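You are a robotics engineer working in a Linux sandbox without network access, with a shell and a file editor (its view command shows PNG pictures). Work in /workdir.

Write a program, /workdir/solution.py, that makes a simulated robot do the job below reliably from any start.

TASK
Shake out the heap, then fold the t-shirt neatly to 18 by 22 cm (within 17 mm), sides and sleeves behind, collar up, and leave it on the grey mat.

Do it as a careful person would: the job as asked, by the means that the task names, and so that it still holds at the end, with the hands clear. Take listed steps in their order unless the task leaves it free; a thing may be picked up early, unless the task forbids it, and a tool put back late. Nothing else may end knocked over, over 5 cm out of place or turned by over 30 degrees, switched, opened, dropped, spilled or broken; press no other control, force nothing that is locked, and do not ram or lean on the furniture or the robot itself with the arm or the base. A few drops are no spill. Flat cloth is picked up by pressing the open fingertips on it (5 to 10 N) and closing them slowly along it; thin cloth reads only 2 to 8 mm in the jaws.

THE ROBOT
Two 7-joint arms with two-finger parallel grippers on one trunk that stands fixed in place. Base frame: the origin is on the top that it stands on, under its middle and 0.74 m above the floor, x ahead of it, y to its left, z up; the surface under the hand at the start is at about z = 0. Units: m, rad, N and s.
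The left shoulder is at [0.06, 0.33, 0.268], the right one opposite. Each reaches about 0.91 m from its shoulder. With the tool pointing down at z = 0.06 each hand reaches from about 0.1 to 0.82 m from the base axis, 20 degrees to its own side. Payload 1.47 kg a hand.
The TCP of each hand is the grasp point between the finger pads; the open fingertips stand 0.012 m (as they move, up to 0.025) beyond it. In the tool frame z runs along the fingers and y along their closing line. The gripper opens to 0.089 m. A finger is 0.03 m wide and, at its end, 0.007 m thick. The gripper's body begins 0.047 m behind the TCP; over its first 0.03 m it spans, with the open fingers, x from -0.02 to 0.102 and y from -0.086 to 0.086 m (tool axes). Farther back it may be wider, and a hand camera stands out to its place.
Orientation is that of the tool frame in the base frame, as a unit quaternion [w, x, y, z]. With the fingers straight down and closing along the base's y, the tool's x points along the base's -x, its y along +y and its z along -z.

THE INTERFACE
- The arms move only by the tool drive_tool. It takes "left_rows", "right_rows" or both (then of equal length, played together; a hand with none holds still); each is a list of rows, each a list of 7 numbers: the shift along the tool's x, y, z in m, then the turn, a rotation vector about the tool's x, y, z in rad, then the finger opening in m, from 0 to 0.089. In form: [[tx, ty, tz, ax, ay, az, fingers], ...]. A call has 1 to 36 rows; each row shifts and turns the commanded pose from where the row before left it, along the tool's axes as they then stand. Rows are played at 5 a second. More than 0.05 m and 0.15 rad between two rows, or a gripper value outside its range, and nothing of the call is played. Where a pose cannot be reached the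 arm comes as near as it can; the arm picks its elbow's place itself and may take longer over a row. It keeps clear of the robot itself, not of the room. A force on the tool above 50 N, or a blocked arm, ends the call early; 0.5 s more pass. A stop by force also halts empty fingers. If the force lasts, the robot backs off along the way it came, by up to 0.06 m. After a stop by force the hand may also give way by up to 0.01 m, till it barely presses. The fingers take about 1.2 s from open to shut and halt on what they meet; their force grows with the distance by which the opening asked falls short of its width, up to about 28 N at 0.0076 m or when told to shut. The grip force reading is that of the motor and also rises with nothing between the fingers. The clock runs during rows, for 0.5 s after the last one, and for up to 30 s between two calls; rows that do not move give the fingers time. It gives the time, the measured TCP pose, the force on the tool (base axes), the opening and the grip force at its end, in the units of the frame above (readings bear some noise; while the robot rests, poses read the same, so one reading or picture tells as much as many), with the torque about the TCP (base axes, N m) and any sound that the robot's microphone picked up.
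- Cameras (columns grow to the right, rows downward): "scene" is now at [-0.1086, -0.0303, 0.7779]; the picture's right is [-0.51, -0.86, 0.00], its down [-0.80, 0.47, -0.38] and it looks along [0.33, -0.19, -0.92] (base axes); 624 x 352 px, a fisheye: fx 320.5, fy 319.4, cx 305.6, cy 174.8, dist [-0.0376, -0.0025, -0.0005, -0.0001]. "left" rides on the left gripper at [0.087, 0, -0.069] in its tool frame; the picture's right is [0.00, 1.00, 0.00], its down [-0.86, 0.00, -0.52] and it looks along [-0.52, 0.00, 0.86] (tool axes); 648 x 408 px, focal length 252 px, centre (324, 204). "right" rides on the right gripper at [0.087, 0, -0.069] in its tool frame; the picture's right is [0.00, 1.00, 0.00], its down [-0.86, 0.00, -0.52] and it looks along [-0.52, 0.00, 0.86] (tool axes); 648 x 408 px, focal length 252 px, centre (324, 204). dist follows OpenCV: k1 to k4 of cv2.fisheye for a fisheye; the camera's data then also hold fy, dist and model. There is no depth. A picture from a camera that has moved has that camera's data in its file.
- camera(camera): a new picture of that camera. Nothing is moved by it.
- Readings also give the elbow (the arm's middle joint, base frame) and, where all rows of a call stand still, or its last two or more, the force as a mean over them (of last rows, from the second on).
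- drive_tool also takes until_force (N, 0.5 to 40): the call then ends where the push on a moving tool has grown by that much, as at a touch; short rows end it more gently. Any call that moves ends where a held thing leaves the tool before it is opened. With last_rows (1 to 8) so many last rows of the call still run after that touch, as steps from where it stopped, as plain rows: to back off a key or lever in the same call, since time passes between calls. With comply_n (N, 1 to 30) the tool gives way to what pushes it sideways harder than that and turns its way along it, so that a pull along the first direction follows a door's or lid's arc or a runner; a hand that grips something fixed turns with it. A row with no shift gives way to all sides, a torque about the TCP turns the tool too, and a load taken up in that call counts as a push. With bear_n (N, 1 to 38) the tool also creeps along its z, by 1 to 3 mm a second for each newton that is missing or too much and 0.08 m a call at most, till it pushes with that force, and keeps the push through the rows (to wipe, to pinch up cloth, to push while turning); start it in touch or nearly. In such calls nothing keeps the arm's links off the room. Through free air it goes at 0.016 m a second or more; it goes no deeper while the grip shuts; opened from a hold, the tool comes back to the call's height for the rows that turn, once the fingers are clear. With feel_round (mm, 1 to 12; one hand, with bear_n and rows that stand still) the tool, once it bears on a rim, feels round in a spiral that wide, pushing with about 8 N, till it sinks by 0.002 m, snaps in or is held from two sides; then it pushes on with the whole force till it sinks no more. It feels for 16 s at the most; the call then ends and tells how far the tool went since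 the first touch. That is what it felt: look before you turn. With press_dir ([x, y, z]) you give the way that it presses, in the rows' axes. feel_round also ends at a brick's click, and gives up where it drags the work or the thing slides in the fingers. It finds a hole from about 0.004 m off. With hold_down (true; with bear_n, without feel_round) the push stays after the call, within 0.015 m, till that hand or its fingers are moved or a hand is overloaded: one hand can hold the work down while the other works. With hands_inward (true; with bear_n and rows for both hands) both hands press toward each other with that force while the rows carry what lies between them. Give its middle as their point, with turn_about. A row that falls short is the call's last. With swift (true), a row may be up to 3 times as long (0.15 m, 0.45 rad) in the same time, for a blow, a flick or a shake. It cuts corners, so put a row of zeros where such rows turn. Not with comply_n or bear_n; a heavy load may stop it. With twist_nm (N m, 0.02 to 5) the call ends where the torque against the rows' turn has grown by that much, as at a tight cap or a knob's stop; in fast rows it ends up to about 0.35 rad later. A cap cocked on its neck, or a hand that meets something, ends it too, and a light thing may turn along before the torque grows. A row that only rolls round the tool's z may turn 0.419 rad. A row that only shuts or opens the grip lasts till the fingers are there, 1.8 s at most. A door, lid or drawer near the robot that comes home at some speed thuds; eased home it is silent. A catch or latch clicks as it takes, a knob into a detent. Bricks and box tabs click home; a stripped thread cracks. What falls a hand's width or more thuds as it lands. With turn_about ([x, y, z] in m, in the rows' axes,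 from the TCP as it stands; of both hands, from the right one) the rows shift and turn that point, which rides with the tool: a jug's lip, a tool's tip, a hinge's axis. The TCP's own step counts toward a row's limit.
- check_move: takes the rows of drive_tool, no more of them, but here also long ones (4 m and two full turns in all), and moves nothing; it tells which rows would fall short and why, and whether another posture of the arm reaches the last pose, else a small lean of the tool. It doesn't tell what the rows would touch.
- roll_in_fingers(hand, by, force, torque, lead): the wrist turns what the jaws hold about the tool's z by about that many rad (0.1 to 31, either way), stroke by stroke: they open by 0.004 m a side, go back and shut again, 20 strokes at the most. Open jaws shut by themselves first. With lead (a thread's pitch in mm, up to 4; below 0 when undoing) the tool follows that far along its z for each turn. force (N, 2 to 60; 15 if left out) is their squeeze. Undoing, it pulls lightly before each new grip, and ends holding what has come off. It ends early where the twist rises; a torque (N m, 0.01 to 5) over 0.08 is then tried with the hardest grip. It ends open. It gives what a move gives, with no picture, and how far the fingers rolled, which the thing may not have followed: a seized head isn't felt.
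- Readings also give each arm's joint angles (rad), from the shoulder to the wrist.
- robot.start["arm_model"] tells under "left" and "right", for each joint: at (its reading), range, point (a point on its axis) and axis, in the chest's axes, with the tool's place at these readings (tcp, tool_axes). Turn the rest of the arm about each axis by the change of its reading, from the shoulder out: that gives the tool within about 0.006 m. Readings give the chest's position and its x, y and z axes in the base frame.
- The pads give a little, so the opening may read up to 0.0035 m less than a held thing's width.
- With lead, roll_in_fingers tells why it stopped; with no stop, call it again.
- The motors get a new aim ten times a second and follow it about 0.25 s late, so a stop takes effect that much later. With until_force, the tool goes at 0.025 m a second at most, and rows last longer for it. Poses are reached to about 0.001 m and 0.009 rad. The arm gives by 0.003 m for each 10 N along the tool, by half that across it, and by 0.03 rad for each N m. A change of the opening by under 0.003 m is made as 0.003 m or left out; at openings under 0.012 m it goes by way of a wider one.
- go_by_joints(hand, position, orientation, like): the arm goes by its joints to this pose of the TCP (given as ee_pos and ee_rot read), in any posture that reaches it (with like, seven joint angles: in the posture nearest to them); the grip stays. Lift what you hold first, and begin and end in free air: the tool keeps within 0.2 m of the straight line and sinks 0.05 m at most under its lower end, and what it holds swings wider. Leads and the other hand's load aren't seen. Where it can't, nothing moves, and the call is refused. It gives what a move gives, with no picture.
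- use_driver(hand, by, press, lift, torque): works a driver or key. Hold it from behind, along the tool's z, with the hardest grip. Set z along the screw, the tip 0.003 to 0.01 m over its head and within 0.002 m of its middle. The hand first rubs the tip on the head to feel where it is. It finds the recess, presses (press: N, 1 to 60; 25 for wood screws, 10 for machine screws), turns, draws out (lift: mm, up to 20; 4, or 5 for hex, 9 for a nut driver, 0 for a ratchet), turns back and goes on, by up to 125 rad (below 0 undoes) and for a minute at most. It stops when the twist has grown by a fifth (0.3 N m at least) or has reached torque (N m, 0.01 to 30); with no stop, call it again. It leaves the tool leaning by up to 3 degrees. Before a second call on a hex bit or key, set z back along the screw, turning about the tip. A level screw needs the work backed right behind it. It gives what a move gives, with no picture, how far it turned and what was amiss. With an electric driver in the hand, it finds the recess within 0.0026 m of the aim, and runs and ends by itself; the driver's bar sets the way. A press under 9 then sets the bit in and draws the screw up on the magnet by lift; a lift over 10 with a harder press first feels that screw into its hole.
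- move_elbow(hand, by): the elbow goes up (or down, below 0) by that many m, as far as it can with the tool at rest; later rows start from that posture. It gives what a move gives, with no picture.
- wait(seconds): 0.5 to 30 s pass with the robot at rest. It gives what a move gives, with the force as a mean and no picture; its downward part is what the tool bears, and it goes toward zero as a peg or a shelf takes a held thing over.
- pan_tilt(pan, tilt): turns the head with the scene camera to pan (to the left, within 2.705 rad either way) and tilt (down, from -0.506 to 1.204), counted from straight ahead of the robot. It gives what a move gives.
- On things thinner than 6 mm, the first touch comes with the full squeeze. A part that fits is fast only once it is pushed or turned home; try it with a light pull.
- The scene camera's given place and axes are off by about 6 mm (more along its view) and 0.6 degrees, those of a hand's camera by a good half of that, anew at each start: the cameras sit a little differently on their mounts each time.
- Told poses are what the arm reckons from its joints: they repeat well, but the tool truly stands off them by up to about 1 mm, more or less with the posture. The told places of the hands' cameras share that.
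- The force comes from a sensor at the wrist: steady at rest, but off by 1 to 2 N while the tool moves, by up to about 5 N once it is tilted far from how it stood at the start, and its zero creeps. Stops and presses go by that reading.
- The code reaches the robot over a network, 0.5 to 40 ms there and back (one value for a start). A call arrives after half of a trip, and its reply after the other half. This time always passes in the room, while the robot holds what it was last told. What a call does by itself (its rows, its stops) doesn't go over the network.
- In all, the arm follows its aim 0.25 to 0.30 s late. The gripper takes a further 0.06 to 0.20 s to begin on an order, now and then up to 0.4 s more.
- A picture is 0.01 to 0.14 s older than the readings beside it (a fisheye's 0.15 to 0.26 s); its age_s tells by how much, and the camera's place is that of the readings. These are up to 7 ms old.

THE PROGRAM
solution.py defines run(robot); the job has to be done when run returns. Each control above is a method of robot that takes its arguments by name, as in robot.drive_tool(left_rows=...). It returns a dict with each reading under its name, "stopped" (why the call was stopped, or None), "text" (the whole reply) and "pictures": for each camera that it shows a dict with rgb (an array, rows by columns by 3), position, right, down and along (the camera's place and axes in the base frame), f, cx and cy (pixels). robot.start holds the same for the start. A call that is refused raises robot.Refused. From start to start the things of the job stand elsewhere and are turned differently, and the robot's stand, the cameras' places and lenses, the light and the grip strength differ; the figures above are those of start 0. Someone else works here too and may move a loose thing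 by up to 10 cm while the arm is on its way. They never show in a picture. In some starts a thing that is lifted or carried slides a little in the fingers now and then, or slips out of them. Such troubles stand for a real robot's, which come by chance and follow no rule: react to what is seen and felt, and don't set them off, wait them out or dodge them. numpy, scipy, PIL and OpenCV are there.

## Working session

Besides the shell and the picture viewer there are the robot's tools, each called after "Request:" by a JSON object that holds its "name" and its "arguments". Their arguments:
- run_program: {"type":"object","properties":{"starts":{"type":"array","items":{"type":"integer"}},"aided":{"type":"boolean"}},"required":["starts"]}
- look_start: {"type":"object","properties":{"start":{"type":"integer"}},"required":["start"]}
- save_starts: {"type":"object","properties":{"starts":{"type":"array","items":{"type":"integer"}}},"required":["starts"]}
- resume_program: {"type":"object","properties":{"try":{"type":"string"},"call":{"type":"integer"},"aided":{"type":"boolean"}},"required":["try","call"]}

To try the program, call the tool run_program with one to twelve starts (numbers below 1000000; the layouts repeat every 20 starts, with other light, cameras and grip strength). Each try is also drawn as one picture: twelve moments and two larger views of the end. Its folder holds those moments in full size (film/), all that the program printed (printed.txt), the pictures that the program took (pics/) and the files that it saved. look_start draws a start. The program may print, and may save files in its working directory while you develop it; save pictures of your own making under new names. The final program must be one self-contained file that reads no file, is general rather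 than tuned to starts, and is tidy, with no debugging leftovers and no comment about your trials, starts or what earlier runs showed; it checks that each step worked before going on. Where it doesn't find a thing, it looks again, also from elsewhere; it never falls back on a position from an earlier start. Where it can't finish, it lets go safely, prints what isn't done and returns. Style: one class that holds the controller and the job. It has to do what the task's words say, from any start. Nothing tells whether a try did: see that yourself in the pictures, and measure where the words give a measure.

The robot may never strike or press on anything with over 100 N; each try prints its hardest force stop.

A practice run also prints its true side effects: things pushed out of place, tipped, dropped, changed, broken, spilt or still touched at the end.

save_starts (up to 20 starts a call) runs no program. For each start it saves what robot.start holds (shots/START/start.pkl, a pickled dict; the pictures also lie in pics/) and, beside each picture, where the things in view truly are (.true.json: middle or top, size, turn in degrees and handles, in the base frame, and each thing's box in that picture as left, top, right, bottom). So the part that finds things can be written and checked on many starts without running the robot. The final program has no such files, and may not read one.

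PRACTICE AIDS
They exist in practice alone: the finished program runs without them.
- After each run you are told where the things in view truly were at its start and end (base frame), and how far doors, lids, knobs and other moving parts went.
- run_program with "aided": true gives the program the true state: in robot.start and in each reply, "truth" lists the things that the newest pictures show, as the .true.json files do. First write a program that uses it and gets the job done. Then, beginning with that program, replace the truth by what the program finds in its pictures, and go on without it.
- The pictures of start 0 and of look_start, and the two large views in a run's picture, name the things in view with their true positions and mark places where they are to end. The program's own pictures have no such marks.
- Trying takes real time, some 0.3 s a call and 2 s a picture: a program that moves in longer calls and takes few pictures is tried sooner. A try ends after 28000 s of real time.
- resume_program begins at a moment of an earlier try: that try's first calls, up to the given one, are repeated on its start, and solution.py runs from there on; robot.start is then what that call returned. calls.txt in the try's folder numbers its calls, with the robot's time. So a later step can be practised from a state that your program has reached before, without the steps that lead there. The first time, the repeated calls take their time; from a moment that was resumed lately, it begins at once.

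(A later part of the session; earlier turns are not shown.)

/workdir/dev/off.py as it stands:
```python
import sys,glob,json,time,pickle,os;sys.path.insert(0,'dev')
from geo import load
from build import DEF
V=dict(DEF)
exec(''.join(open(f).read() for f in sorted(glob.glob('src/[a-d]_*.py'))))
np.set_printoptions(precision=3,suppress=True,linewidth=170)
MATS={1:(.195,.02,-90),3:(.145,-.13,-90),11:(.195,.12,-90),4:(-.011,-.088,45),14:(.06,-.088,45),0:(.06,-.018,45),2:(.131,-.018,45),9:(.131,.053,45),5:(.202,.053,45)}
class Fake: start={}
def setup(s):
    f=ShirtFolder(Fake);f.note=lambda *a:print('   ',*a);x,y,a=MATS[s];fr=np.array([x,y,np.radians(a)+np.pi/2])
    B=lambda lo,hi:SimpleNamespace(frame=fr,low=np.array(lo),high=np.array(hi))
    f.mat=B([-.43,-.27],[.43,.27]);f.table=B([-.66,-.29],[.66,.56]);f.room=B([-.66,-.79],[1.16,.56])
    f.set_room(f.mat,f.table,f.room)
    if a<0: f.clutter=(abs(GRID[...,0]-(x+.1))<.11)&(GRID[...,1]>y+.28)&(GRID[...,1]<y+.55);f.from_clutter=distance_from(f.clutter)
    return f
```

```bash
cd /workdir; cat src/c_job.py
```

```text
# ---------------------------------------------------------------- paths, in the shirt's frame

def arc(start, end, yaw, drop, lean, rise, count):
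    """Poses that carry a pinched point over a fold and bring it down again, the fingers leaning toward the fold."""
    angles = np.linspace(0, np.pi, count)
    part = (1 - np.cos(angles)) / 2
    back = np.subtract(start, end)
    path = np.zeros((count, 6))
    path[:, 4:] = lean * part[:, None] * back / norm(back)
    path[:, :2] = start - part[:, None] * back - TOUCH * path[:, 4:]
    path[:, 2] = TOUCH * np.cos(lean * part) + rise * norm(back) / 2 * np.sin(angles) + drop * part
    path[:, 3] = yaw
    return path


def side_paths(side, line, points, count):
    """The paths of points on one side of the shirt in a fold along across = line."""
    return [arc((across, along), (2 * line - across + side * V['short'], along), np.pi / 2, V['side_drop'], V['side_lean'], V['rise'], count)
            for across, along in points]


def half_paths(points, hem, count):
    """The paths of the two shoulders when they are folded down toward the hem."""
    return [arc((across, along), (across, 2 * (hem + LENGTH) - along + V['top_short']), 0, V['top_drop'], V['top_lean'], V['top_rise'], count)
            for across, along in points]


def usual_paths(fold):
    if fold == HALF:
        return half_paths([(0.066, 0.41), (-0.066, 0.41)], 0, 5)
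    return side_paths(fold, fold * WIDTH / 2, [(fold * 0.23, 0.31), (fold * 0.15, 0.03)], 4)


def lay_profile(depth):
    """Distance from the end and height of hands that shake out and lay down cloth that hangs so deep."""
    return np.array([[0.45 * depth, min(depth + 0.13, 0.57)], [depth + 0.035, depth + TOUCH + 0.03],
                     [depth - 0.04, depth + TOUCH - 0.025], [0.6 * depth - 0.01, 0.6 * depth + TOUCH],
                     [0.3 * depth + 0.015, 0.3 * depth + TOUCH + 0.015], [0.04, TOUCH + 0.035], [0, TOUCH + 0.004]])


def framed(frames, point, turn):
    """The frames that stand at a point of these frames, turned by an angle."""
    return np.concatenate([place(frames, [point])[..., 0, :], frames[..., 2:] + turn], -1)


def overall(*margins):
    """One figure for several clearances: the least counts most."""
    margins = np.minimum(np.stack(np.broadcast_arrays(*margins)), COMFORT)
    return margins.min(0) + 0.1 * (margins.mean(0) - margins.min(0))


def insisting(margin):
    """What a clearance adds to a plan's worth: little while there is room, and a steep loss where there is none."""
    return 0.3 * np.minimum(margin - COMFORT, 0) + 5 * np.minimum(margin - 0.005, 0)


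SHOULDERS = np.array([[-0.14, 0.39], [0.14, 0.39]])    # where the left and the right hand hold the shirt


class Setback(Exception):
    """A step didn't go as planned; the hands let go and the shirt is looked at anew."""


class Refusal(Setback):
    """The robot refused a call, and nothing moved."""


class ShirtFolder:
    def __init__(self, robot):
        self.robot = robot
        self.reading = robot.start
        self.pose = {hand: REST[hand].copy() for hand in HANDS}
        self.opening = {hand: WIDE for hand in HANDS}
        self.random = np.random.default_rng(0)
        self.mat = self.table = self.room = None
        self.elbow_room = {hand: np.full(len(BEARINGS), 0.14) for hand in HANDS}
        self.clutter = np.zeros(GRID.shape[:2], bool)
        self.from_clutter = distance_from(self.clutter)
        self.shirt = self.expected = self.frame = self.last_held = None
        self.hangs, self.folds, self.misses = [], [], 0

    # ------------------------------------------------------------ controls

    def call(self, control, **arguments):
        try:
            reply = getattr(self.robot, control)(**arguments)
        except self.robot.Refused as refusal:
            raise Refusal(f"{control} was refused: {refusal}")
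        self.reading = {**self.reading, **reply}
        if reply.get("stopped"):
            self.halted(reply["stopped"])
        return reply

    def halted(self, reason):
        """Takes note of where the hands stand after a move that ended early, and gives the step up."""
        for hand in HANDS:
            self.pose[hand][:3] = self.position(hand)
            self.pose[hand][3] += wrap(heading(self.rotation(hand).apply([1, 0, 0])) - self.pose[hand][3])
        raise Setback(reason)

    def position(self, hand):
        return np.array(self.reading[hand + "_ee_pos"])

    def rotation(self, hand):
        return Rotation.from_quat(np.roll(self.reading[hand + "_ee_rot"], -1))

    def lean(self, hand, pose):
        """The lean of a pose with what the arm needs added to it in free air."""
        offset = pose[..., :2] - SHOULDER[hand]
        radius, out = norm(offset), unit(heading(offset))
        at = np.stack([radius, pose[..., 2], np.interp(heading(offset), BEARINGS, self.elbow_room[hand])]) / 0.01
        least, most = (ndimage.map_coordinates(table, at.reshape(3, -1), order=1, mode="nearest").reshape(radius.shape)
                       for table in (LEAST_LEAN, MOST_LEAN))
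        asked = (pose[..., 4:] * out).sum(-1)
        added = (np.clip(asked, least, np.maximum(least, most)) - asked) * np.clip((pose[..., 2] - 0.035) / 0.025, 0, 1)
        return pose[..., 4:] + added[..., None] * out

    def orientation(self, hand, pose):
        lean, yaw = self.lean(hand, pose), pose[3] - wrist_excess(hand, pose)
        return Rotation.from_rotvec([lean[1], -lean[0], 0]) * Rotation.from_euler("xz", [np.pi, yaw])

    def view(self, camera, height=0.005):
        picture = self.call("camera", camera=camera)["pictures"][camera]
        return from_above(picture, self.opening.get(camera), height)

    def go(self, hand, pose, posture):
        self.call("go_by_joints", hand=hand, position=pose[:3].tolist(), like=[*map(float, posture)],
                  orientation=np.roll(self.orientation(hand, pose).as_quat(), 1).tolist())
        self.pose[hand] = pose.copy()

    def straighten(self, hand):
        """Brings an arm to rest in its plain posture."""
        self.go(hand, REST[hand], PLAIN_POSTURE)

    def align_elbow(self, hand):
        """Takes an elbow that has drifted sideways back in line with its hand, if that is in free air."""
        pose = self.pose[hand]
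        bearing = heading(pose[:2] - SHOULDER[hand])
        aside = (self.reading[hand + "_elbow"][:2] - SHOULDER[hand]) @ unit(bearing + np.pi / 2)
        if abs(aside) > 0.05 and pose[2] > 0.1:
            posture = np.multiply(self.reading[hand + "_joint angles"], [0, 1, 0, 1, 0, 1, 1])
            posture[0] = -bearing if hand == "left" else bearing
            with contextlib.suppress(Refusal):
                self.go(hand, pose, posture)

    def play(self, paths, **options):
        """Plays one row for each pose of the hands' paths, pausing for the elbows when an arm swings far."""
        paths = {hand: np.array(path) for hand, path in paths.items()}
        swung = np.max([np.cumsum(abs(np.diff(heading(np.vstack([self.pose[hand], path])[:, :2] - SHOULDER[hand]))))
                        for hand, path in paths.items()], 0)
        pieces = 1 if options else np.ceil(max(swung[-1] / 0.9, 0.1))
        piece = np.ceil(swung / (swung[-1] + 1e-6) * pieces).clip(1) + np.arange(len(swung)) // 36
        for number in np.unique(piece):
            rows = {}
            for hand, path in paths.items():
                position, rotation = self.position(hand), self.rotation(hand)
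                rows[hand + "_rows"] = []
                for pose in path[piece == number]:
                    goal = self.orientation(hand, pose)
                    row = [*rotation.inv().apply(pose[:3] - position), *(rotation.inv() * goal).as_rotvec()]
                    rows[hand + "_rows"].append([*map(float, row), self.opening[hand]])
                    position, rotation, self.pose[hand] = pose[:3], goal, pose.copy()
            self.call("drive_tool", **rows, **options)
            for hand in paths:
                if norm(self.position(hand) - self.pose[hand][:3]) > 0.025:
                    self.halted("an arm fell short of its aim")
            for hand in paths:
                self.align_elbow(hand)

    def move(self, paths, step=0.045):
        """Moves the hands together through the poses of their paths, in rows that aren't too long."""
        dense = {hand: [] for hand in paths}
        last = {hand: (self.position(hand), self.rotation(hand)) for hand in paths}
        starts = {hand: np.r_[self.position(hand), self.pose[hand][3:]] for hand in paths}
        for goals in zip(*paths.values()):
            for count in range(1, 120):
                legs = {hand: np.linspace(starts[hand], goal, count + 1)[1:] for hand, goal in zip(paths, goals)}
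                turns = {hand: Rotation.concatenate([last[hand][1]] + [self.orientation(hand, pose) for pose in leg])
                         for hand, leg in legs.items()}
                if all(norm(leg[0, :3] - last[hand][0]) <= step
                       and (turns[hand][:-1].inv() * turns[hand][1:]).magnitude().max() < 0.135
                       for hand, leg in legs.items()):
                    break
            else:
                raise Setback("a wrist can't follow the way")
            for hand, leg in legs.items():
                dense[hand] += list(leg)
                starts[hand], last[hand] = leg[-1], (leg[-1, :3], turns[hand][-1])
        self.play(dense)

    def swing(self, hand, start, goal, count=10):
        """A path through free air that keeps its distance from the arm's own base."""
        offsets = np.array([start[:2], goal[:2]]) - SHOULDER[hand]
        radii, bearings = np.linspace(*norm(offsets), count), np.linspace(*heading(offsets), count)
        path = np.linspace(start, goal, count)
        path[:, :2] = SHOULDER[hand] + radii[:, None] * unit(bearings)
        return path

    def travel(self, goals):
        """Takes empty hands to these poses, and the other one to rest, by the clearest of a few ways."""
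        goals = {**REST, **goals}
        mixed = [{**self.pose, hand: pose} for hand in HANDS for pose in (goals[hand], REST[hand])]
        ways = [[goals]] + [[halfway, goals] for halfway in mixed] + [[REST, goals]]
        ways += [[REST, {**REST, hand: goals[hand]}, goals] for hand in HANDS]
        ways += [[{**self.pose, hand: REST[hand]}, REST, goals] for hand in HANDS]
        enough = min(self.clearance(self.pose), self.clearance(goals), 0.02) - 0.002

        def paths(way):
            stops = [self.pose] + way
            return {hand: np.vstack([self.swing(hand, a[hand], b[hand])[1:] for a, b in zip(stops, stops[1:])])
                    for hand in HANDS}

        chosen = max(map(paths, ways), key=lambda plan: min(self.clearance(plan).min(), enough))
        self.note('travel', self.clearance(chosen).min(), enough)
        chosen = {hand: path for hand, path in chosen.items() if abs(path - self.pose[hand]).max() > 1e-3}
        if chosen:
            self.move({hand: path[2::3] for hand, path in chosen.items()})

    # ------------------------------------------------------------ what is clear

    def arm(self, hand, pose):
        """Discs that cover an arm seen from above (gripper, camera, wrist, forearm), and how far
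        it stays from its limits, the walls and the robot's posts."""
        offset, lean, yaw = pose[..., :2] - SHOULDER[hand], self.lean(hand, pose), pose[..., 3] - wrist_excess(hand, pose)
        radius, out = norm(offset), unit(heading(offset))
        body, wrist, jaw = pose[..., :2] - 0.08 * lean, pose[..., :2] - 0.26 * lean, 0.03 * unit(yaw + np.pi / 2)
        forearm = [wrist + (SHOULDER[hand] - wrist) * part for part in (0, 0.17, 0.35, 0.55, 0.75)]
        discs = np.stack([body + jaw, body - jaw, body + 0.07 * unit(yaw)] + forearm, -2)
        stretch, elbow = arm_shape(radius, pose[..., 2], (lean * out).sum(-1))
        elbow = SHOULDER[hand] + elbow[..., None] * out
        posts = norm(discs[..., :4, None, :] - POSTS[:, :2]) - DISC_RADII[:4, None] - POSTS[:, 2]
        posts[..., 2:] += 0.2 * np.maximum(pose[..., 2] - 0.05, 0)[..., None, None]
        margins = [2 * (0.64 - stretch), stretch - 0.135, posts.min((-1, -2)), norm(elbow - [-0.07, 0]) - 0.14,
                   pose[..., 0] - 0.05, norm(discs[..., 4:, :]).min(-1) - 0.09,
                   (inside(self.room, discs) - DISC_RADII).min(-1) - 0.01, elbow_margin(self.room, elbow, out)]
        return discs, np.min(margins, 0)

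    def clearance(self, plan):
        """For each step of a plan (hand: poses), how far the arms stay from limits, walls and each other."""
        (left, left_margin), (right, right_margin) = (self.arm(hand, plan.get(hand, REST[hand])) for hand in HANDS)
        gaps = norm(left[..., :, None, :] - right[..., None, :, :]) - DISC_RADII[:, None] - DISC_RADII
        return np.minimum(gaps.min((-1, -2)), np.minimum(left_margin, right_margin))

    def ground(self, points):
        """How far cloth at these points lies from the table's edges, the robot and other things."""
        posts = (norm(points[..., None, :] - POSTS[:, :2]) - POSTS[:, 2]).min(-1)
        return np.minimum(np.minimum(inside(self.table, points), posts), sample(self.from_clutter, points) - 0.04)

    def grips(self, paths, orders=None):
        """Every way of giving these paths to the hands, each with its clearance."""
        on_table = np.min([inside(self.table, path[..., 0, :2]) - 0.015 for path in paths], 0)
        for hands in orders or itertools.permutations(HANDS, len(paths)):
            for turns in itertools.product((0, np.pi), repeat=len(paths)):
                plan = {hand: unwound(hand, path, turn) for hand, path, turn in zip(hands, paths, turns)}
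                twist = sum(abs(wrist_angle(hand, path[..., 0, :])) for hand, path in plan.items())
                excess = np.max([abs(wrist_excess(hand, path)).max(-1) for hand, path in plan.items()], 0)
                margin = np.minimum(self.clearance(plan).min(-1), on_table)
                yield plan, np.minimum(margin, COMFORT - 0.06 * excess) - 0.0003 * twist - 0.005 * excess

    def best_grip(self, paths, orders=None):
        return max(self.grips(paths, orders), key=lambda grip: grip[1])

    def grip_margin(self, paths, orders=None):
        return np.max([margin for _, margin in self.grips(paths, orders)], 0)

    def search(self, footprint, headings, score):
        """The frame that scores best among those, in a range of headings, at which a footprint lies on the table."""
        frames = self.random.uniform([0.08, -0.5, headings[0]], [0.75, 0.6, headings[1]], (40000, 3))
        points = place(frames, footprint)
        rough = np.minimum(self.ground(points), points[..., 0] - 0.03).min(-1)
        frames = frames[rough >= min(-0.03, np.sort(rough)[-600])][:2000]
        for sectors, keep, spread in ((12, 4, 0.03), (12, 3, 0.02), (12, 2, 0.012), (4, 3, 0.008), (1, 6, 0.004)):
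            frames = frames[np.argsort(-score(frames))]
< truncated lines 275-344 >
...whole)
                return shirt
        raise Setback("the shirt is nowhere to be seen")

    def shift_seen(self, hand, point):
        """By how much the cloth round a point lies otherwise under the hand than it did from high above."""
        view = self.view(hand)
        near = (norm(GRID - point) < 0.06) & view.seen
        cells, cloth = GRID[near][::3], view.yellow[near][::3] > 0.28
        shifts = np.mgrid[-8:9, -8:9].reshape(2, -1).T * CELL
        wrong = ((sample(self.shirt.outside, cells - shifts[:, None]) < 0) != cloth).mean(1)
        best = np.argmin(wrong + 1.5 * norm(shifts))
        self.note('hover', hand, shifts[best], wrong[best], wrong[len(shifts) // 2])
        if wrong[best] > 0.25:
            raise Setback("the shirt no longer lies where it was seen")
        return shifts[best]

    # ------------------------------------------------------------ handling cloth

    def pinch(self, poses):
        """Presses the open fingertips on the cloth at these poses and closes them slowly.

        Returns for each hand how far it had to go from its pose to meet the cloth as planned."""
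        self.opening.update({hand: V['span'] for hand in poses})
        self.travel({hand: np.r_[pose[:2], HOVER, pose[3:]] for hand, pose in poses.items()})
        shifts = {hand: self.shift_seen(hand, pose[:2]) for hand, pose in poses.items()}
        self.move({hand: [np.r_[pose[:2] + shifts[hand], height, pose[3:]] for height in (0.07, TOUCH + 0.006)]
                   for hand, pose in poses.items()})
        rows = [[0.0] * 6 + [V['span'] * part] for part in V['parts']]
        self.opening.update({hand: 0.0 for hand in poses})
        self.call("drive_tool", **{hand + "_rows": rows for hand in poses}, bear_n=6)
        self.check_held(poses)
        return shifts

    def check_held(self, hands):
        self.note('held', [(hand[0], self.reading[hand + "_opening"], self.position(hand), self.reading[hand + "_ft_force"]) for hand in hands])
        for hand in hands:
            if self.reading[hand + "_opening"] < 0.0006:
                self.misses += 1
                raise Setback(f"the {hand} hand holds no cloth")

    def bite(self):
        """How much farther from the cloth's edge to pinch, as long as pinches keep failing."""
        return 0.003 * (self.misses % 4)

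    def release(self, hands, onward=(0, 0)):
        """Opens the hands and lifts them, stroking the pinched edge flat on their way."""
        self.opening.update({hand: V['let'] for hand in hands})
        self.move({hand: [self.pose[hand]] * 2 for hand in hands})
        step = V['stroke'] * np.r_[onward, 0.25 * norm(np.array(onward)), 0, 0, 0]
        ends = {hand: self.pose[hand] + step for hand in hands}
        self.move({hand: [end, np.r_[end[:2], max(HOVER, end[2] + 0.03), end[3:]]] for hand, end in ends.items()})

    def shake(self, hands, stroke):
        jerk = np.r_[stroke, 0, 0, 0]
        self.play({hand: [self.pose[hand] + part * jerk for part in (1, 1, 0, 0) * 2] for hand in hands}, swift=True)
        self.check_held(hands)

    def stretch(self, limit):
        """Draws the hands apart until the cloth between them is taut, and returns their distance."""
        while True:
            line = (self.pose["left"] - self.pose["right"])[:2]
            forces = np.subtract(self.reading["right_ft_force"], self.reading["left_ft_force"])
            pull = forces[:2] @ line / norm(line) / 2
            self.note('stretch', norm(line), pull)
            if pull > 2 or norm(line) > limit:
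                return norm(line)
            step = np.r_[line / norm(line) * (0.012 if pull < 0.7 else 0.005), 0, 0, 0, 0]
            self.move({"left": [self.pose["left"] + step], "right": [self.pose["right"] - step]})

    def let_go(self):
        """Lowers whatever the hands hold onto the table, opens them and brings them to rest."""
        shut = [hand for hand in HANDS if self.opening[hand] == 0]
        holding = [hand for hand in shut if self.reading[hand + "_opening"] > 0.0006]
        steps = [lambda: self.lower(holding), lambda: self.release(HANDS), lambda: self.travel({})]
        for step in steps + [lambda hand=hand: self.straighten(hand) for hand in HANDS]:
            try:
                step()
            except Setback as setback:
                print("While letting go:", setback)

    def lower(self, hands):
        if hands and max(self.pose[hand][2] for hand in hands) > HOVER:
            middle = np.mean([self.pose[hand][:2] for hand in hands], 0)
            shifts = np.mgrid[-15:16, -15:16].reshape(2, -1).T * 0.02
            plan = {hand: np.array([np.r_[self.pose[hand][:2] + shift, 0.08, self.pose[hand][3:]] for shift in shifts])
                    for hand in HANDS if self.opening[hand] == 0}
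            ground = np.min([self.ground(plan[hand][:, :2]) for hand in hands] + [self.ground(middle + shifts)], 0)
            best = np.argmax(np.minimum(ground, 0.2) + 2 * insisting(self.clearance(plan)) - 0.05 * norm(shifts))
            self.move({hand: [np.r_[poses[best, :2], self.pose[hand][2:]], poses[best]] for hand, poses in plan.items()})
            self.expected = middle + shifts[best]

    # ------------------------------------------------------------ shaking out and laying down

    def carrying(self, hold, frames, width, start):
        """The hands' paths from the start, by the place for shaking, to a held edge laid down at these frames.

        The cloth trails along the frame's heading; hold.side tells on which side of it the left hand is."""
        profile = lay_profile(hold.depth)
        centres = place(frames, profile[:, :1] * [0, 1])
        heights = np.broadcast_to(profile[:, 1], centres.shape[:-1])
        first = np.mean([pose[:2] for pose in start.values()], 0)
        lift = max(0.2, next(iter(start.values()))[2])
        part = np.linspace(0, 1, 5)[:-1]
        centres = np.concatenate([first + part[:, None] * (centres[..., :1, :] - first), centres], -2)
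        heights = np.concatenate([lift + np.sqrt(part) * (heights[..., :1] - lift), heights], -1)
        part = np.r_[part, np.ones(len(profile))]

        def poses(places, yaws):
            return np.concatenate([places, np.stack([heights, yaws, 0 * yaws, 0 * yaws], -1)], -1)

        if len(start) == 1:
            (hand, pose), = start.items()
            return {hand: poses(centres, heading(centres - SHOULDER[hand]) + wrist_angle(hand, pose) * (1 - part))}
        line = (start["left"] - start["right"])[:2]
        before, after = (wrap(angle - np.pi / 2) for angle in (heading(line), frames[..., 2] - hold.side * np.pi / 2))
        turn = (after - before)[..., None] * part
        half = np.where(part < 1, norm(line), width)[:, None] / 2 * unit(heading(line) + turn)
        return {hand: poses(centres + sign * half, start[hand][3] + turn) for hand, sign in zip(HANDS, (1, -1))}

    def plan_lay(self, hold, width, start):
        """The best frame for laying down what is held, with its worth; None where the arms have no room."""
        def clearance(frames):
            plan = self.carrying(hold, frames, width, start)
            excess = np.max([abs(wrist_excess(hand, path)).max(-1) for hand, path in plan.items()], 0)
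            return np.minimum(self.clearance(plan).min(-1), COMFORT * (1 - excess / hold.twist))

        frame, worth = self.search(hold.footprint, hold.headings, lambda frames: hold.worth(frames) + insisting(clearance(frames)))
        self.note('plan', hold.name, frame, worth, clearance(frame), hold.worth(frame))
        if clearance(frame) > -0.005:
            return SimpleNamespace(hold=hold, start=start, frame=frame, worth=worth)

    def shake_out(self, lay):
        """Pinches the cloth, lifts it, shakes it out and lays it down as planned."""
        hold, start, frame = lay.hold, lay.start, lay.frame
        self.note(hold.name, start, frame, lay.worth)
        self.hangs.append(hold.name)
        self.pinch(start)
        width = norm((start["left"] - start["right"])[:2]) if len(start) == 2 else 0
        self.move({hand: path[:5] for hand, path in self.carrying(hold, frame, width, start).items()})
        if hold.name != "shoulders" or V['sh_up']:
            self.shake(start, [0, 0, -0.12])
        if len(start) == 2:
            width = self.stretch(hold.width) - 0.012
            start = {hand: self.pose[hand] for hand in HANDS}
            if hold.width - width > 0.06:
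                frame = (self.plan_lay(hold, width, start) or lay).frame
            self.move({hand: path[1:5] for hand, path in self.carrying(hold, frame, width, start).items()})
            if V['sh_side'] if hold.name == "shoulders" else V['en_side']:
                self.shake(start, [*(0.08 * unit(frame[2])), 0])
            self.call("wait", seconds=V['settle'])
            self.snap('hang')
        self.move({hand: path[5:] for hand, path in self.carrying(hold, frame, width, start).items()})
        self.check_held(start)
        self.misses = 0
        self.expected = place(frame, [[0, 0.45 * hold.depth]])[0]
        self.last_held = frame[:2]
        self.release(start)

    def best_lay(self, lays):
        return max(filter(None, lays), key=lambda lay: lay.worth, default=None)

    def by_tip(self, shirt, left):
        """A plan to shake the cloth out by one corner and to lay it down as a strip.

        Where left tells which points are for the left hand, the strip's ends come to lie on their hands' sides."""
        options = []
        for tip in find_tips(shirt):
            path = np.array([[*tip.point, height, tip.direction, 0, 0] for height in (TOUCH, HOVER)])
            plan, margin = self.best_grip([path])
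            outward = tip.point - shirt.cells.mean(0)
            worth = norm(outward) - 0.2 * tip.blunt + min(margin, 0.02) + self.random.normal(0, 0.005)
            if self.in_a_row("tip"):
                worth += 0.5 * norm(tip.point - self.last_held)
            headings = (-np.pi, np.pi) if left is None else np.array([0.55, 2.6]) - np.pi * left(tip.point)
            if margin > -0.005:
                options.append((worth, {hand: path[0] for hand, path in plan.items()}, headings))
        footprint = np.array([[0, 0], [0, 0.5], [-0.12, 0.3], [0.12, 0.3], [-0.08, 0.45], [0.08, 0.45]])

        def worth(frames):
            ends = [place_poses(frames, [[0, along, TOUCH, np.pi / 2, 0, 0]]) for along in (0, 0.48)]
            return overall(self.ground(place(frames, footprint)).min(-1), self.grip_margin(ends),
                           COMFORT - 0.05 * norm(place(frames, [[0, 0.25]])[..., 0, :] - MIDDLE))

        for _, start, headings in sorted(options, key=lambda option: -option[0]):
            hold = SimpleNamespace(name="tip", depth=0.46, headings=headings, twist=3, footprint=footprint, worth=worth)
            lay = self.plan_lay(hold, 0, start)
            if lay:
                return lay

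    def ends_hold(self, sleeve_sides):
        """The hold by a sleeve and the opposite hem corner; the sleeve comes to lie on one of these sides."""
        footprint = np.array([[-0.25, 0], [0.25, 0], [-0.12, 0.28], [0.12, 0.28]])
        shoulders = [[[*point, TOUCH, 0, 0, 0]] for point in SHOULDERS]

        def worth(frames):
            yokes = [framed(frames, (-0.135 * side, -0.125), -0.68 * side) for side in sleeve_sides]
            onward = [self.grip_margin([place_poses(yoke, path) for path in shoulders], [HANDS]) for yoke in yokes]
            ground = self.ground(place(frames, footprint))
            return overall(ground[..., :2].min(-1), 0.5 * ground[..., 2:].min(-1) + 0.01, np.mean(onward, 0),
                           COMFORT - 0.05 * norm(place(frames, [[0, 0.13]])[..., 0, :] - MIDDLE))

        return SimpleNamespace(name="ends", depth=0.3, width=0.52, side=LEFT, headings=(-1.6, 1.6), twist=3,
                               footprint=footprint, worth=worth)

    def by_ends(self, shirt, frame, left):
        """A plan to shake the cloth out by its two farthest corners, which lays its shoulders open.

        Where the shirt's frame is known, the plan lays it face down."""
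        pairs = []
        for a, b in itertools.permutations(find_tips(shirt), 2):
            line = a.point - b.point
            sleeve_sides = FOLDS[:2] if frame is None else [-np.sign(line @ unit(frame[2]))]
            if norm(line) > 0.37 and (frame is None or abs(line @ unit(frame[2])) > 0.2 and left(a.point) > left(b.point)):
                merit = norm(line) - 0.03 * (a.blunt + b.blunt) + self.random.normal(0, 0.003)
                pairs.append((merit, a.point, b.point, sleeve_sides))
        lays, needed = [], -np.inf
        for merit, a, b, sleeve_sides in sorted(pairs, key=lambda pair: -pair[0]):
            if merit < needed or len(lays) > 4:
                break
            paths = [np.array([[*point, height, heading(a - b), 0, 0] for height in (TOUCH, HOVER)]) for point in (a, b)]
            plan, margin = self.best_grip(paths, [HANDS])
            if margin > -0.005:
                hold = self.ends_hold(sleeve_sides)
                lays.append(self.plan_lay(hold, hold.width, {hand: path[0] for hand, path in plan.items()}))
            if any(lays):
                needed = max(needed, merit - (0 if frame is None else 0.02))
        return self.best_lay(lays)

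    def by_shoulders(self, shirt, frame):
        """A plan to shake the shirt out by its shoulders and to lay it, same face up, where it can be folded."""
        points = [(across, along + np.clip(top_edge(shirt, frame, across) - along - 0.003, -0.012, 0.006) + 0.003 - V['s_in'] - self.bite())
                  for across, along in SHOULDERS]
        paths = [place_poses(frame, [[*point, height, 0, 0, 0] for height in (TOUCH, HOVER)]) for point in points]
        depth = SHOULDERS[0, 1] - V['lost']
        footprint = outline()[[1, 2, 4, 6, -6, -4, -2, -1]] * [1, -1] + [0, depth]
        sleeves = np.array([[across, along] for across in (-0.21, 0.21) for along in np.arange(0, depth, 0.05)])

        def worth(frames):
            passing = (norm(place(frames, sleeves)[..., None, :] - POSTS[:2, :2]) - POSTS[:2, 2]).min((-1, -2))
            return self.prospect(framed(frames, (0, depth), np.pi), []) + np.minimum(passing, 0)

        hold = SimpleNamespace(name="shoulders", depth=depth, width=V['sh_width'], side=RIGHT, headings=(1.55, 4.75), twist=0.5,
                               footprint=footprint, worth=worth)
        lays = []
        for plan, margin in sorted(self.grips(paths, [HANDS]), key=lambda grip: -grip[1]):
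            if margin > -0.005 and not any(lay and lay.worth > -0.005 for lay in lays):
                lays.append(self.plan_lay(hold, hold.width, {hand: path[0] for hand, path in plan.items()}))
        lay = self.best_lay(lays)
        if lay and max(self.fold_margin(framed(lay.frame, (0, depth), np.pi), side) for side in (RIGHT, LEFT)) > 0:
            return lay
```

```bash
cd /workdir; cat src/d_fold.py; cat dev/build.py dev/hook.py dev/ed.py
```

```text
    # ------------------------------------------------------------ folding

    def fold_margin(self, frames, fold):
        """The clearance for a fold of a shirt at these frames; for the last fold also its margin on the mat."""
        margin = self.grip_margin([place_poses(frames, path) for path in usual_paths(fold)])
        if fold == HALF:
            margin = np.minimum(margin, inside(self.mat, place(frames, PACKAGE)).min(-1) - 0.012)
        return margin

    def prospect(self, frames, folds):
        """How good these frames are for the folds still to be made: best for all of them, else for the next one."""
        margins = [self.fold_margin(frames, fold) for fold in FOLDS if fold not in folds]
        ground = self.ground(place(frames, outline(folds))).min(-1) + 0.02
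        every = overall(*margins, ground)
        first = np.minimum(np.max(margins[:-1] or margins, 0), ground)
        return np.where(every > 0.003, every, np.minimum(first, 0.02) + 0.1 * every - 0.02)

    def carry(self, paths, onward, step=0.03):
        """Pinches the cloth at the first poses of the paths, takes it through the others and lets it go."""
        plan, margin = self.best_grip(paths)
        self.note('carry', {hand: path[[0, -1]] for hand, path in plan.items()}, margin)
        if margin < -0.012:
            return False
        shifts = self.pinch({hand: path[0] for hand, path in plan.items()})
        self.snap('pinched', *plan)
        self.move({hand: path[1:] + np.r_[shifts[hand], 0, 0, 0, 0] for hand, path in plan.items()}, step)
        self.check_held(plan)
        self.misses = 0
        self.snap('carried', *plan)
        try:
            self.release(plan, onward)
        except Setback:
            self.let_go()
        return True

    def fold_side(self, side):
        """Folds one side with its sleeve onto the back."""
        shirt, frame = self.shirt, self.frame
        line = side_edge(shirt, frame, -side) + side * (WIDTH + V['wider']) if self.folds else side * (WIDTH + V['wider']) / 2
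        cells = local(frame, shirt.cells)
        sleeve = cells[cells[:, 1] > 0.2]
        cuff = sleeve[side * sleeve[:, 0] > (side * sleeve[:, 0]).max() - 0.018 - 2 * self.bite()].mean(0)
        hem = edge_from(shirt, frame, (0, hem_edge(shirt, frame) + V['hem_along']), [side, 0]) - [side * (V['inset'] + self.bite()), 0]
        self.note('side', side, line, cuff, hem)
        paths = side_paths(side, line, [cuff, hem], 9)
        return self.carry([place_poses(frame, path) for path in paths], turned(frame, [[-side, 0]])[0])

    def fold_in_half(self):
        """Folds the shoulders over onto the hem."""
        shirt, frame = self.shirt, self.frame
        middle = (side_edge(shirt, frame, LEFT) + side_edge(shirt, frame, RIGHT)) / 2
        points = [(across, top_edge(shirt, frame, across) - V['top_in'] - self.bite()) for across in middle + V['top_x'] * np.array([1, -1])]
        self.note('half', np.array(points), hem_edge(shirt, frame))
        paths = half_paths(points, hem_edge(shirt, frame), 13)
        return self.carry([place_poses(frame, path) for path in paths], -unit(frame[2]), V['top_step'])

    def drag(self):
        """Pulls the partly folded shirt by one of its edges to where the next folds can be made."""
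        shirt, frame = self.shirt, self.frame
        corners = [side * (0.068 if side in self.folds else 0.135) for side in (RIGHT, LEFT)]
        edges = [([(across, 0.1) for across in corners], [0, -1]), ([(across, 0.33) for across in corners], [0, 1])]
        edges += [([(0, 0.05), (0, 0.36)], [side, 0]) for side in self.folds]
        options = []
        for starts, outward in edges:
            points = [edge_from(shirt, frame, start, outward) - (V['drag_in'] + self.bite()) * np.array(outward) for start in starts]
            direction = heading(turned(frame, [outward])[0])
            length, veer, turn = self.random.uniform([0.02, -1, -1], [0.2, 1, 1], (900 if outward[0] else 300, 3)).T
            veer, turn = (0.6 * veer, turn) if outward[0] else (0.3 * veer, 0.4 * turn)
            part = np.array([0, 0.1, 0.55, 1])[:, None, None]
            middles = np.r_[place(frame, [[0, 0.21]])[0], frame[2]] + part * length[:, None] * np.c_[unit(direction + veer), 3.5 * turn]
            frames = framed(np.swapaxes(middles, 0, 1), (0, -0.21), 0)
            poses = place_poses(frames, [[*point, TOUCH, heading(np.array(outward)), 0, 0] for point in points])
            poses[:, 1:, :, 2] += V['drag_up']
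            worth = self.prospect(frames[:, -1], self.folds) - 0.03 * length - 0.001 * (abs(veer) + abs(turn))
            worth += insisting(self.grip_margin([poses[:, :, 0], poses[:, :, 1]]) + 0.005)
            best = np.argmax(worth)
            options.append((worth[best], frames[best, -1], [poses[best, :, 0], poses[best, :, 1]], direction))
        self.note('drags', [(round(option[0], 3), option[1]) for option in options])
        worth, goal, paths, direction = max(options, key=lambda option: option[0])
        if worth < -0.03 or not self.carry(paths, (0, 0), 0.015):
            return False
        self.frame = goal
        return True

    def fold_on(self):
        """Makes the next fold, or room for it, and tells whether it could."""
        sides = [side for side in (RIGHT, LEFT) if side not in self.folds]
        margins = {fold: self.fold_margin(self.frame, fold) for fold in sides or [HALF]}
        fold = max(margins, key=margins.get)
        self.note('margins', {fold: round(float(self.fold_margin(self.frame, fold)), 3) for fold in FOLDS})
        if margins[fold] > -0.01 and (self.fold_side(fold) if sides else self.fold_in_half()):
            self.folds.append(fold)
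        elif not (self.folds and self.drag()):
            return False
        self.expected = place(self.frame, [[0, LENGTH / 2 if HALF in self.folds else 0.21]])[0]
        return True

    def faults(self, shirt):
        """What keeps the folded shirt from being as asked."""
        box = cv2.minAreaRect(np.float32(shirt.edge))
        width, length = sorted(box[1])
        self.note('final', width, length, shirt.area / (width * length), len(shirt.print), inside(self.mat, shirt.edge).min())
        self.snap('final')
        checks = {f"it measures {100 * width:.1f} by {100 * length:.1f} cm":
                  max(abs(width - WIDTH), abs(length - LENGTH)) < TOLERANCE - 0.004,
                  "its layers lie askew": shirt.area > 0.88 * width * length,
                  "its front isn't up": len(shirt.print) > 200,
                  "it isn't wholly on the mat": inside(self.mat, shirt.edge).min() > 0}
        return [fault for fault, passed in checks.items() if not passed]

    # ------------------------------------------------------------ the job

    def set_room(self, mat, table, room):
        """Takes note of the surroundings, and of how far each elbow may swing back for each bearing of its hand."""
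        self.mat, self.table, self.room = mat, table, room
        back, out = np.arange(0.01, 0.145, 0.01)[:, None, None], unit(BEARINGS)
        for hand in HANDS:
            self.elbow_room[hand] = 0.01 * (elbow_margin(room, SHOULDER[hand] - back * out, out) > 0.015).sum(0)

    def get_ready(self):
        """Brings the arms to rest and maps the table."""
        for hand in sorted(HANDS, key=lambda hand: -norm(self.position(hand)[:2] - REST["left"][:2] * [1, 0])):
            self.straighten(hand)
        views = self.survey()
        self.set_room(*map_table(views))
        for view in views:
            view.seen &= inside(self.table, GRID) > 0
        heap = max(filter(None, map(find_shirt, views)), key=lambda shirt: shirt.area, default=None)
        self.expected = heap and heap.middle
        view = self.look_down(MIDDLE, height=0.0)
        self.note_clutter(view, find_shirt(view))
        self.note('map', self.mat, self.table, self.room, self.expected)

    def in_a_row(self, name):
        """How often the shirt has just been hung in this way."""
        return len(list(itertools.takewhile(name.__eq__, reversed(self.hangs))))

    def spread_out(self, shirt):
        """Starts to fold a shirt that lies open and face down, and else shakes it out once more."""
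        face_up, by_yoke = len(shirt.print) > 60, True
        frame, error = fit_pattern(shirt, pattern())
        self.note('whole', frame, error, face_up)
        if error < V['rough'] and shirt.area > 0.12:
            collars, sleeves = np.transpose([spread(shirt, frame, side) for side in (RIGHT, LEFT)])
            self.note('spread', collars, sleeves, top_edge(shirt, frame, 0) - hem_edge(shirt, frame))
            self.frame = frame
            reach = V['sleeve'] - V['ease'] * max(self.hangs.count("shoulders") - 2, 0)
            if error < V['flat'] and collars.min() > V['collar'] and sleeves.min() > reach and not face_up and self.fold_on():
                return
        else:
            frame, error = fit_pattern(shirt, YOKE)
            self.note('yoke', frame, error)
            if error > (0.005 if face_up else V['yoke'] + 0.0005 * self.in_a_row("ends")) or shirt.area < 0.075:
                frame, error = fit_pattern(shirt, HEM)
                self.note('hem', frame, error)
                by_yoke = False
                if error > V['hem'] or shirt.area < 0.09:
                    frame = None
        left = None if frame is None else lambda point: int((local(frame, point)[0] > 0) == face_up)
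        lay = None
        if by_yoke and not face_up and self.in_a_row("shoulders") < V['relays']:
            lay = self.by_shoulders(shirt, frame)
        if self.in_a_row("ends") < 4:
            lay = lay or self.by_ends(shirt, frame, left)
        lay = lay or self.by_tip(shirt, left)
        if not lay:
            raise Setback("the hands can't get at the shirt")
        self.shake_out(lay)

    def next_step(self):
        """Does what the shirt's present state calls for, and tells whether the job is done."""
        shirt = self.look()
        if HALF in self.folds:
            faults = self.faults(shirt)
            if not faults and V['once']:
                return True
            print("Folding anew:", "; ".join(faults))
        elif self.folds:
            self.frame, error = fit_pattern(shirt, pattern(self.folds), self.frame[2] + np.arange(-0.5, 0.6, 0.1))
            self.note('refit', self.frame, error, [side_edge(shirt, self.frame, side) for side in self.folds])
            if error < V['folded'] and self.fold_on():
                return False
        if self.folds:
            self.folds, self.hangs = [], []
        self.spread_out(shirt)
        return False

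    def run(self):
        for _ in range(V['rounds']):
            try:
                if self.table is None:
                    self.get_ready()
                if self.next_step():
                    self.travel({})
                    return
            except Setback as setback:
                print("Starting over:", setback)
                self.note('setback', setback)
                self.let_go()
        self.let_go()
        print("Not done: the shirt isn't folded as asked.")


def run(robot):
    ShirtFolder(robot).run()
import glob,pickle,numpy as np,sys
DEF=dict(short=.025,side_drop=.02,side_lean=0.,rise=.85,span=.035,parts=(1,1,.75,.5,.25,0,0),let=.018,stroke=.025,s_in=.003,lost=.01,
 inset=.008,hem_along=.03,top_in=.012,top_short=-.036,top_rise=.55,top_step=.048,top_drop=.01,top_lean=0.,wider=.006,ease=.008,drag_in=.005,drag_up=.004,
 rough=.008,flat=.0065,collar=.008,sleeve=.228,yoke=.0028,hem=.0035,top_x=.078,sh_up=True,sh_side=True,en_side=True,settle=1.,sh_width=.28,relays=3,folded=.006,once=True,rounds=40,limit=400,snaps=True)
def source(): return ''.join(open(f).read() for f in sorted(glob.glob('src/[a-d]_*.py')))
def build(variants={},**d):
    VV={}
    for s,v in variants.items():
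        st=pickle.load(open(f'shots/{s}/start.pkl','rb'))
        VV[tuple(np.round(st['pictures']['scene']['position'],4).tolist())]=v
    assert len(VV)==len(variants)
    open('solution.py','w').write(source()+f'\nV={dict(DEF,**d)!r}\nVARIANTS={VV!r}\n'+open('dev/hook.py').read())
if __name__=='__main__': build()


# ---- dev hook
import time as _time
np.set_printoptions(precision=3, suppress=True, linewidth=250)
_log = []; _trace = []
def _note(self, *a):
    line = 't%.1f r%.0f p%d ' % (self.reading['time'], _time.time() - _t0, self.pics) + ' '.join(
        ('%.4f' % x if isinstance(x, float) else str(x).replace('\n', '')) for x in a)
    if a[0] == 'look' and self.truth:
        line += ' TRUTH ' + str(self.truth)
    _log.append(line)
    open('log.txt', 'w').write('\n'.join(_log) + '\n')
def _snap(self, name, *hands):
    if V['snaps']:
        for camera in hands or ['scene']:
            self.call('camera', camera=camera)
        self.note('snap', name)
_call = ShirtFolder.call
def _call2(self, control, **k):
    if self.reading['time'] > V['limit']:
        self.note('LIMIT'); raise SystemExit
    try:
        r = _call(self, control, **k)
    finally:
        R = self.reading
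        if control != 'camera':
            _trace.append('t%.1f %s n%d ' % (R['time'], control, len(k.get('left_rows') or k.get('right_rows') or [])) + ' | '.join(
                '%s %s el %s q %s f %s' % (h[0], np.array(R[h + '_ee_pos']), np.array(R[h + '_elbow']), np.round(R[h + '_joint angles'], 2), np.array(R[h + '_ft_force']))
                for h in HANDS if h + '_rows' in k or k.get('hand') == h) + ' :: ' + ' '.join(x for x in R.get('text', '').split('\n') if not x.startswith(('left_', 'right_', 'time', 'chest', 'head')))[:400])
            open('trace.txt', 'w').write('\n'.join(_trace) + '\n')
    self.pics += len(r.get('pictures') or {})
    for t in r.get('truth') or []:
        if 'shirt' in t['name']:
            self.truth = {k: v for k, v in t.items() if k not in ('name', 'box')}
    return r
ShirtFolder.note, ShirtFolder.snap, ShirtFolder.call, ShirtFolder.pics, ShirtFolder.truth = _note, _snap, _call2, 0, None
_t0 = _time.time()
def run(robot):
    key = tuple(np.round(robot.start['pictures']['scene']['position'], 4).tolist()) if robot.start.get('pictures') else None
    V.update(VARIANTS.get(key, {}))
    job = ShirtFolder(robot)
    job.note('V', VARIANTS.get(key))
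    try:
        job.run()
    except SystemExit:
        pass
    except Exception:
        import traceback
        job.note('EXC', traceback.format_exc()); print('EXC')
    job.note('end')
    print(_log[-2][:80] if len(_log) > 1 else '', _log[-1])
def sub(p,*prs):
    p={'a':'src/a_geometry.py','b':'src/b_vision.py','c':'src/c_job.py','d':'src/d_fold.py'}.get(p,p)
    s=open(p).read()
    for a,b in zip(prs[::2],prs[1::2]):
        assert s.count(a)==1,(a,s.count(a))
        s=s.replace(a,b)
    open(p,'w').write(s)
```

```bash
cd /workdir; sed -n 268,350p src/c_job.py; cat dev/el.py; cat dev/sim.py; ls dev
```

```text
        """The frame that scores best among those, in a range of headings, at which a footprint lies on the table."""
        frames = self.random.uniform([0.08, -0.5, headings[0]], [0.75, 0.6, headings[1]], (40000, 3))
        points = place(frames, footprint)
        rough = np.minimum(self.ground(points), points[..., 0] - 0.03).min(-1)
        frames = frames[rough >= min(-0.03, np.sort(rough)[-600])][:2000]
        for sectors, keep, spread in ((12, 4, 0.03), (12, 3, 0.02), (12, 2, 0.012), (4, 3, 0.008), (1, 6, 0.004)):
            frames = frames[np.argsort(-score(frames))]
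            sector = np.digitize(frames[:, 2], np.linspace(*headings, sectors + 1)[1:-1])
            best = np.vstack([frames[sector == number][:keep] for number in range(sectors)])
            near = np.repeat(best, 15, 0)
            frames = np.vstack([best, near + self.random.normal(0, spread, near.shape) * [1, 1, 3]])
        scores = score(frames)
        return frames[scores.argmax()], scores.max()

    # ------------------------------------------------------------ looking

    def survey(self):
        """Looks round with the head, and returns its views."""
        views = []
        for pan in (1.1, -1.1, 0.0):
            self.call("pan_tilt", pan=pan, tilt=1.0)
            views.append(self.view("scene", 0.0))
        return views

    def look_down(self, point, opening=WIDE, height=0.005):
        """A view from high above a point of the table, with the fingers at its near border."""
        options = []
        for hand, back in itertools.product(HANDS, (0, 0.06, 0.12, -0.06)):
            radius, out = norm(point - SHOULDER[hand]), unit(heading(point - SHOULDER[hand]))
            lean = np.clip((radius - 0.25) / 0.63, 0, 0.45)
            spot = SHOULDER[hand] + (np.clip(radius + 0.12 - 0.63 * lean, 0.37, 0.62) - back) * out
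            pose = np.r_[spot, 0.48, heading(out), lean * out]
            margin = min(self.clearance({hand: pose}), 0.02)
            options.append((margin - 0.02 * abs(radius - 0.45) - 0.1 * abs(back), hand, pose))
        _, hand, pose = max(options, key=lambda option: option[0])
        self.opening = {hand: opening for hand in HANDS}
        self.travel({hand: pose})
        if abs(self.reading[hand + "_opening"] - opening) > 0.005:
            self.move({hand: [pose] * 6})
        return self.view(hand, height)

    def note_clutter(self, view, shirt):
        colours = against_mat(view)
        if colours:
            seen = view.seen & (inside(self.table, GRID) > 0)
            other = opened((colours[0] < -0.35) & seen & ~(shirt.mask if shirt else False), 4)
            self.clutter[seen] = (other & (norm(GRID) > 0.1))[seen]
            self.from_clutter = distance_from(self.clutter)

    def places_to_look(self):
        """Where the shirt is expected, then where the head sees it, then all over the table."""
        if self.expected is not None:
            yield self.expected
        self.travel({})
        for view in self.survey():
            view.seen &= inside(self.table, GRID) > -0.1
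            shirt = find_shirt(view)
            if shirt:
                yield shirt.middle
        for across in (-0.55, 0.55, 0.0):
            yield np.array([0.35, across])

    def look(self):
        """Finds the shirt and sees all of it from above."""
        for point in self.places_to_look():
            view = None
            for opening in (WIDE, WIDE, 0.012):
                view = merged(self.look_down(point, opening, 0.005 + 0.004 * len(self.folds)), view)
                view.seen &= inside(self.table, GRID) > -0.2
                shirt = find_shirt(view)
                self.note_clutter(view, shirt)
                if shirt is None or shirt.whole and norm(shirt.middle - point) < 0.12:
                    break
                point = shirt.middle
            if shirt:
                self.shirt, self.expected = shirt, shirt.middle
                self.note('look', shirt.middle, shirt.area, len(shirt.print), shirt.whole)
                return shirt
        raise Setback("the shirt is nowhere to be seen")

    def shift_seen(self, hand, point):
        """By how much the cloth round a point lies otherwise under the hand than it did from high above."""
        view = self.view(hand)
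import sys;B=sys.argv[1:];exec(open('dev/off.py').read());import re
R=[]
for f in sum([sorted(glob.glob(f'runs/{b}_*/trace.txt')) for b in B],[]):
    m=[l for l in open(f.replace('trace','log')) if ' map ' in l]
    if not m:continue
    v=[np.array(x.split(','),float) for x in re.findall(r'array\(\[(.*?)\]',m[0])];fr,lo,hi=v[6:9];room=SimpleNamespace(frame=fr,low=lo,high=hi)
    for l in open(f):
        for k in re.finditer(r'\b([lr]) \[([^\]]*)\] el \[([^\]]*)\] q \[([^\]]*)\]',l):
            h={'l':'left','r':'right'}[k[1]];p,e,q=(np.array(k[i].split(),float) for i in(2,3,4));b=heading(p[:2]-SHOULDER[h])
            d=inside(room,e[:2]);g=np.array([inside(room,e[:2]+s) for s in 1e-3*np.eye(2)])-d
            R.append((d,np.degrees(wrap(heading(-g)-b)),h[0],f[5:-10],l.split()[0],l.split()[1],(e[:2]-SHOULDER[h])@unit(b),(e[:2]-SHOULDER[h])@unit(b+np.pi/2),p,'BLOCK' if 'blocked' in l else ''))
R.sort(key=lambda r:r[0])
for r in R[:int(os.environ.get('N',30))]:print('d %.3f dir %4.0f %s %s %s %s out %.3f aside %.3f %s %s'%r)
exec(open('dev/mock.py').read().split("def poly_view")[0])
def draw(P,m=None,val=1):
    m=np.zeros(GRID.shape[:2],np.uint8) if m is None else m
    return cv2.fillPoly(m,[np.int32((P-GRID_CORNER)/CELL+.5)[:,::-1]],val)
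FISH=np.array([[-.05,.25],[.05,.25],[.05,.3],[-.05,.3]])
print0=print
def print(*a,**k):
    if not str(a[0]).startswith(('Start','Fold')):print0(*a,**k)
def trial(layout,seed,verbose=False):
    f=setup(layout);R=f.robot=Robot();f.reading=R.start;f.snap=lambda *a:None;rng=np.random.default_rng(seed);f.random=np.random.default_rng(seed)
    S=SimpleNamespace(kind='strip',frame=None,up=False,hidden=False,folds=[]);log=[];worst=[1]
    def note(*a):
        if verbose and a[0] not in('held','hover','stretch','look'):print('  t%.1f'%f.reading['time'],*[str(x).replace('\n','') for x in a])
        if a[0]=='travel':worst[0]=min(worst[0],a[1])
        if a[0]=='setback':log.append('SETBACK')
    f.note=note;f.note_clutter=lambda *a:None
    heap=place(f.mat.frame,[[.5 if MATS[layout][2]<0 else -.5,.12]])[0]
    if MATS[layout][2]>0: heap=place(f.mat.frame,[[.12,.5]])[0] if 0 else np.array(MATS[layout][:2])+.5*unit(np.pi/4)+.0*unit(3*np.pi/4)
    S.poly=heap+np.array([[.12,0],[.03,.07],[-.08,.08],[-.1,-.05],[.02,-.08]]);f.expected=heap
    def view(*a):
        if S.kind=='strip':m=draw(S.poly)
        elif S.kind=='pack':m=draw(place(S.frame,PACKAGE))
        else:
            P=outline(S.folds)
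            if S.kind=='tri':P=P[2:]*[S.k,1]
            if S.kind=='tri':P=np.vstack([P[2:],[[.19,.26]]*np.array([S.k,1])])
            m=draw(place(S.frame,P))
        red=np.zeros(m.shape,np.float32)
        if S.kind=='pack':red-=2*draw(place(S.frame,FISH-[0,.11]))
        elif S.kind!='strip' and S.up and not S.hidden:red-=2*draw(place(S.frame,FISH))
        return SimpleNamespace(yellow=np.float32(m),red=red,light=red*0,seen=red<1)
    f.view=view
    so,ca=f.shake_out,f.carry
    def jit(fr,s=1):return fr+rng.normal(0,1,3)*[.008,.008,.03]*np.array(s)
    def shake_out(lay):
        so(lay);n=lay.hold.name;L=lay.frame
        if n=='tip':
            if S.kind=='strip':S.tipside=rng.choice([1,-1]);S.tipsl=rng.choice([1,-1])
            else:
                e=local(S.frame,next(iter(lay.start.values()))[:2]);S.tipside=np.sign(e[0])*(-1 if S.up else 1);S.tipsl=1 if e[1]>.2 else -1
            S.kind='strip';S.poly=place(jit(L,2),[[0,0],[.08,.3],[0,.47],[-.08,.35]])
        elif n=='ends':
            if S.kind=='strip':
                tl=1 if norm(lay.start['left'][:2]-S.poly[0])<norm(lay.start['right'][:2]-S.poly[0]) else -1
                S.up=bool(tl*S.tipside>0);k=-tl*S.tipsl
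            else:
                e=local(S.frame,np.array([lay.start[h][:2] for h in HANDS]));left=np.sign(e[0,1]-e[1,1]);s=np.sign(e[e[:,1].argmax(),0])
                k=lay.hold.side*left;S.up^=(k!=s)
            S.hidden=rng.random()<.2;S.kind='tri';S.k=k;S.frame=jit(framed(L,(-.135*k,-.125),-.68*k))
        else:S.kind='flat';S.hidden=False;S.frame=jit(framed(L,(0,lay.hold.depth),np.pi))
        S.folds=[];log.append('%s%d%s'%(n[:2],np.degrees(wrap(L[2]+np.pi*(n=='shoulders'))),'U' if S.up and n!='tip' else ''))
    f.shake_out=shake_out
    fs,fh,dr=f.fold_side,f.fold_in_half,f.drag
    def fold_side(s):
        ok=fs(s);log.append('side%d'%s+'!'*(not ok))
        if ok:S.folds.append(s);S.frame=jit(S.frame,.5)
        return ok
    def half():
        ok=fh();log.append('half'+'!'*(not ok))
        if ok:S.kind='pack'
        return ok
    def drag():
        a=f.frame;ok=dr();d=local(a,framed(f.frame,(0,.21),0)[:2])-[0,.21];log.append('drag(%d,%d,%d)'%(*(100*d),np.degrees(f.frame[2]-a[2]))+'!'*(not ok))
        if ok:S.frame=jit(f.frame,.7)
        return ok
    f.fold_side,f.fold_in_half,f.drag=fold_side,half,drag
    f.get_ready=lambda:None;t=time.time();V['rounds']=14;f.run()
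    print(layout,seed,'%ds/%ds'%(R.t,time.time()-t),'travel %.3f'%worst[0],' '.join(log),flush=True)
if __name__=='__main__':
    for l in sys.argv[1].split(','):
        for s in sys.argv[2].split(','):trial(int(l),int(s),len(sys.argv)>3)
armdata.py
b1.py
build.py
e1.py
e2.py
e3.py
e4.py
e5.py
e6.py
e7.py
e8.py
ed.py
el.py
feas.py
fl.py
geo.py
hook.py
kin.py
lg.py
lib0.py
lib1.py
lib2.py
lk.py
looks.py
maps.py
mock.py
off.py
pr.py
seq.py
sheet.py
sim.py
sl.py
sn.py
src_v1
src_v2
t.py
t2.py
tr.py
wd.py
yk.py
```

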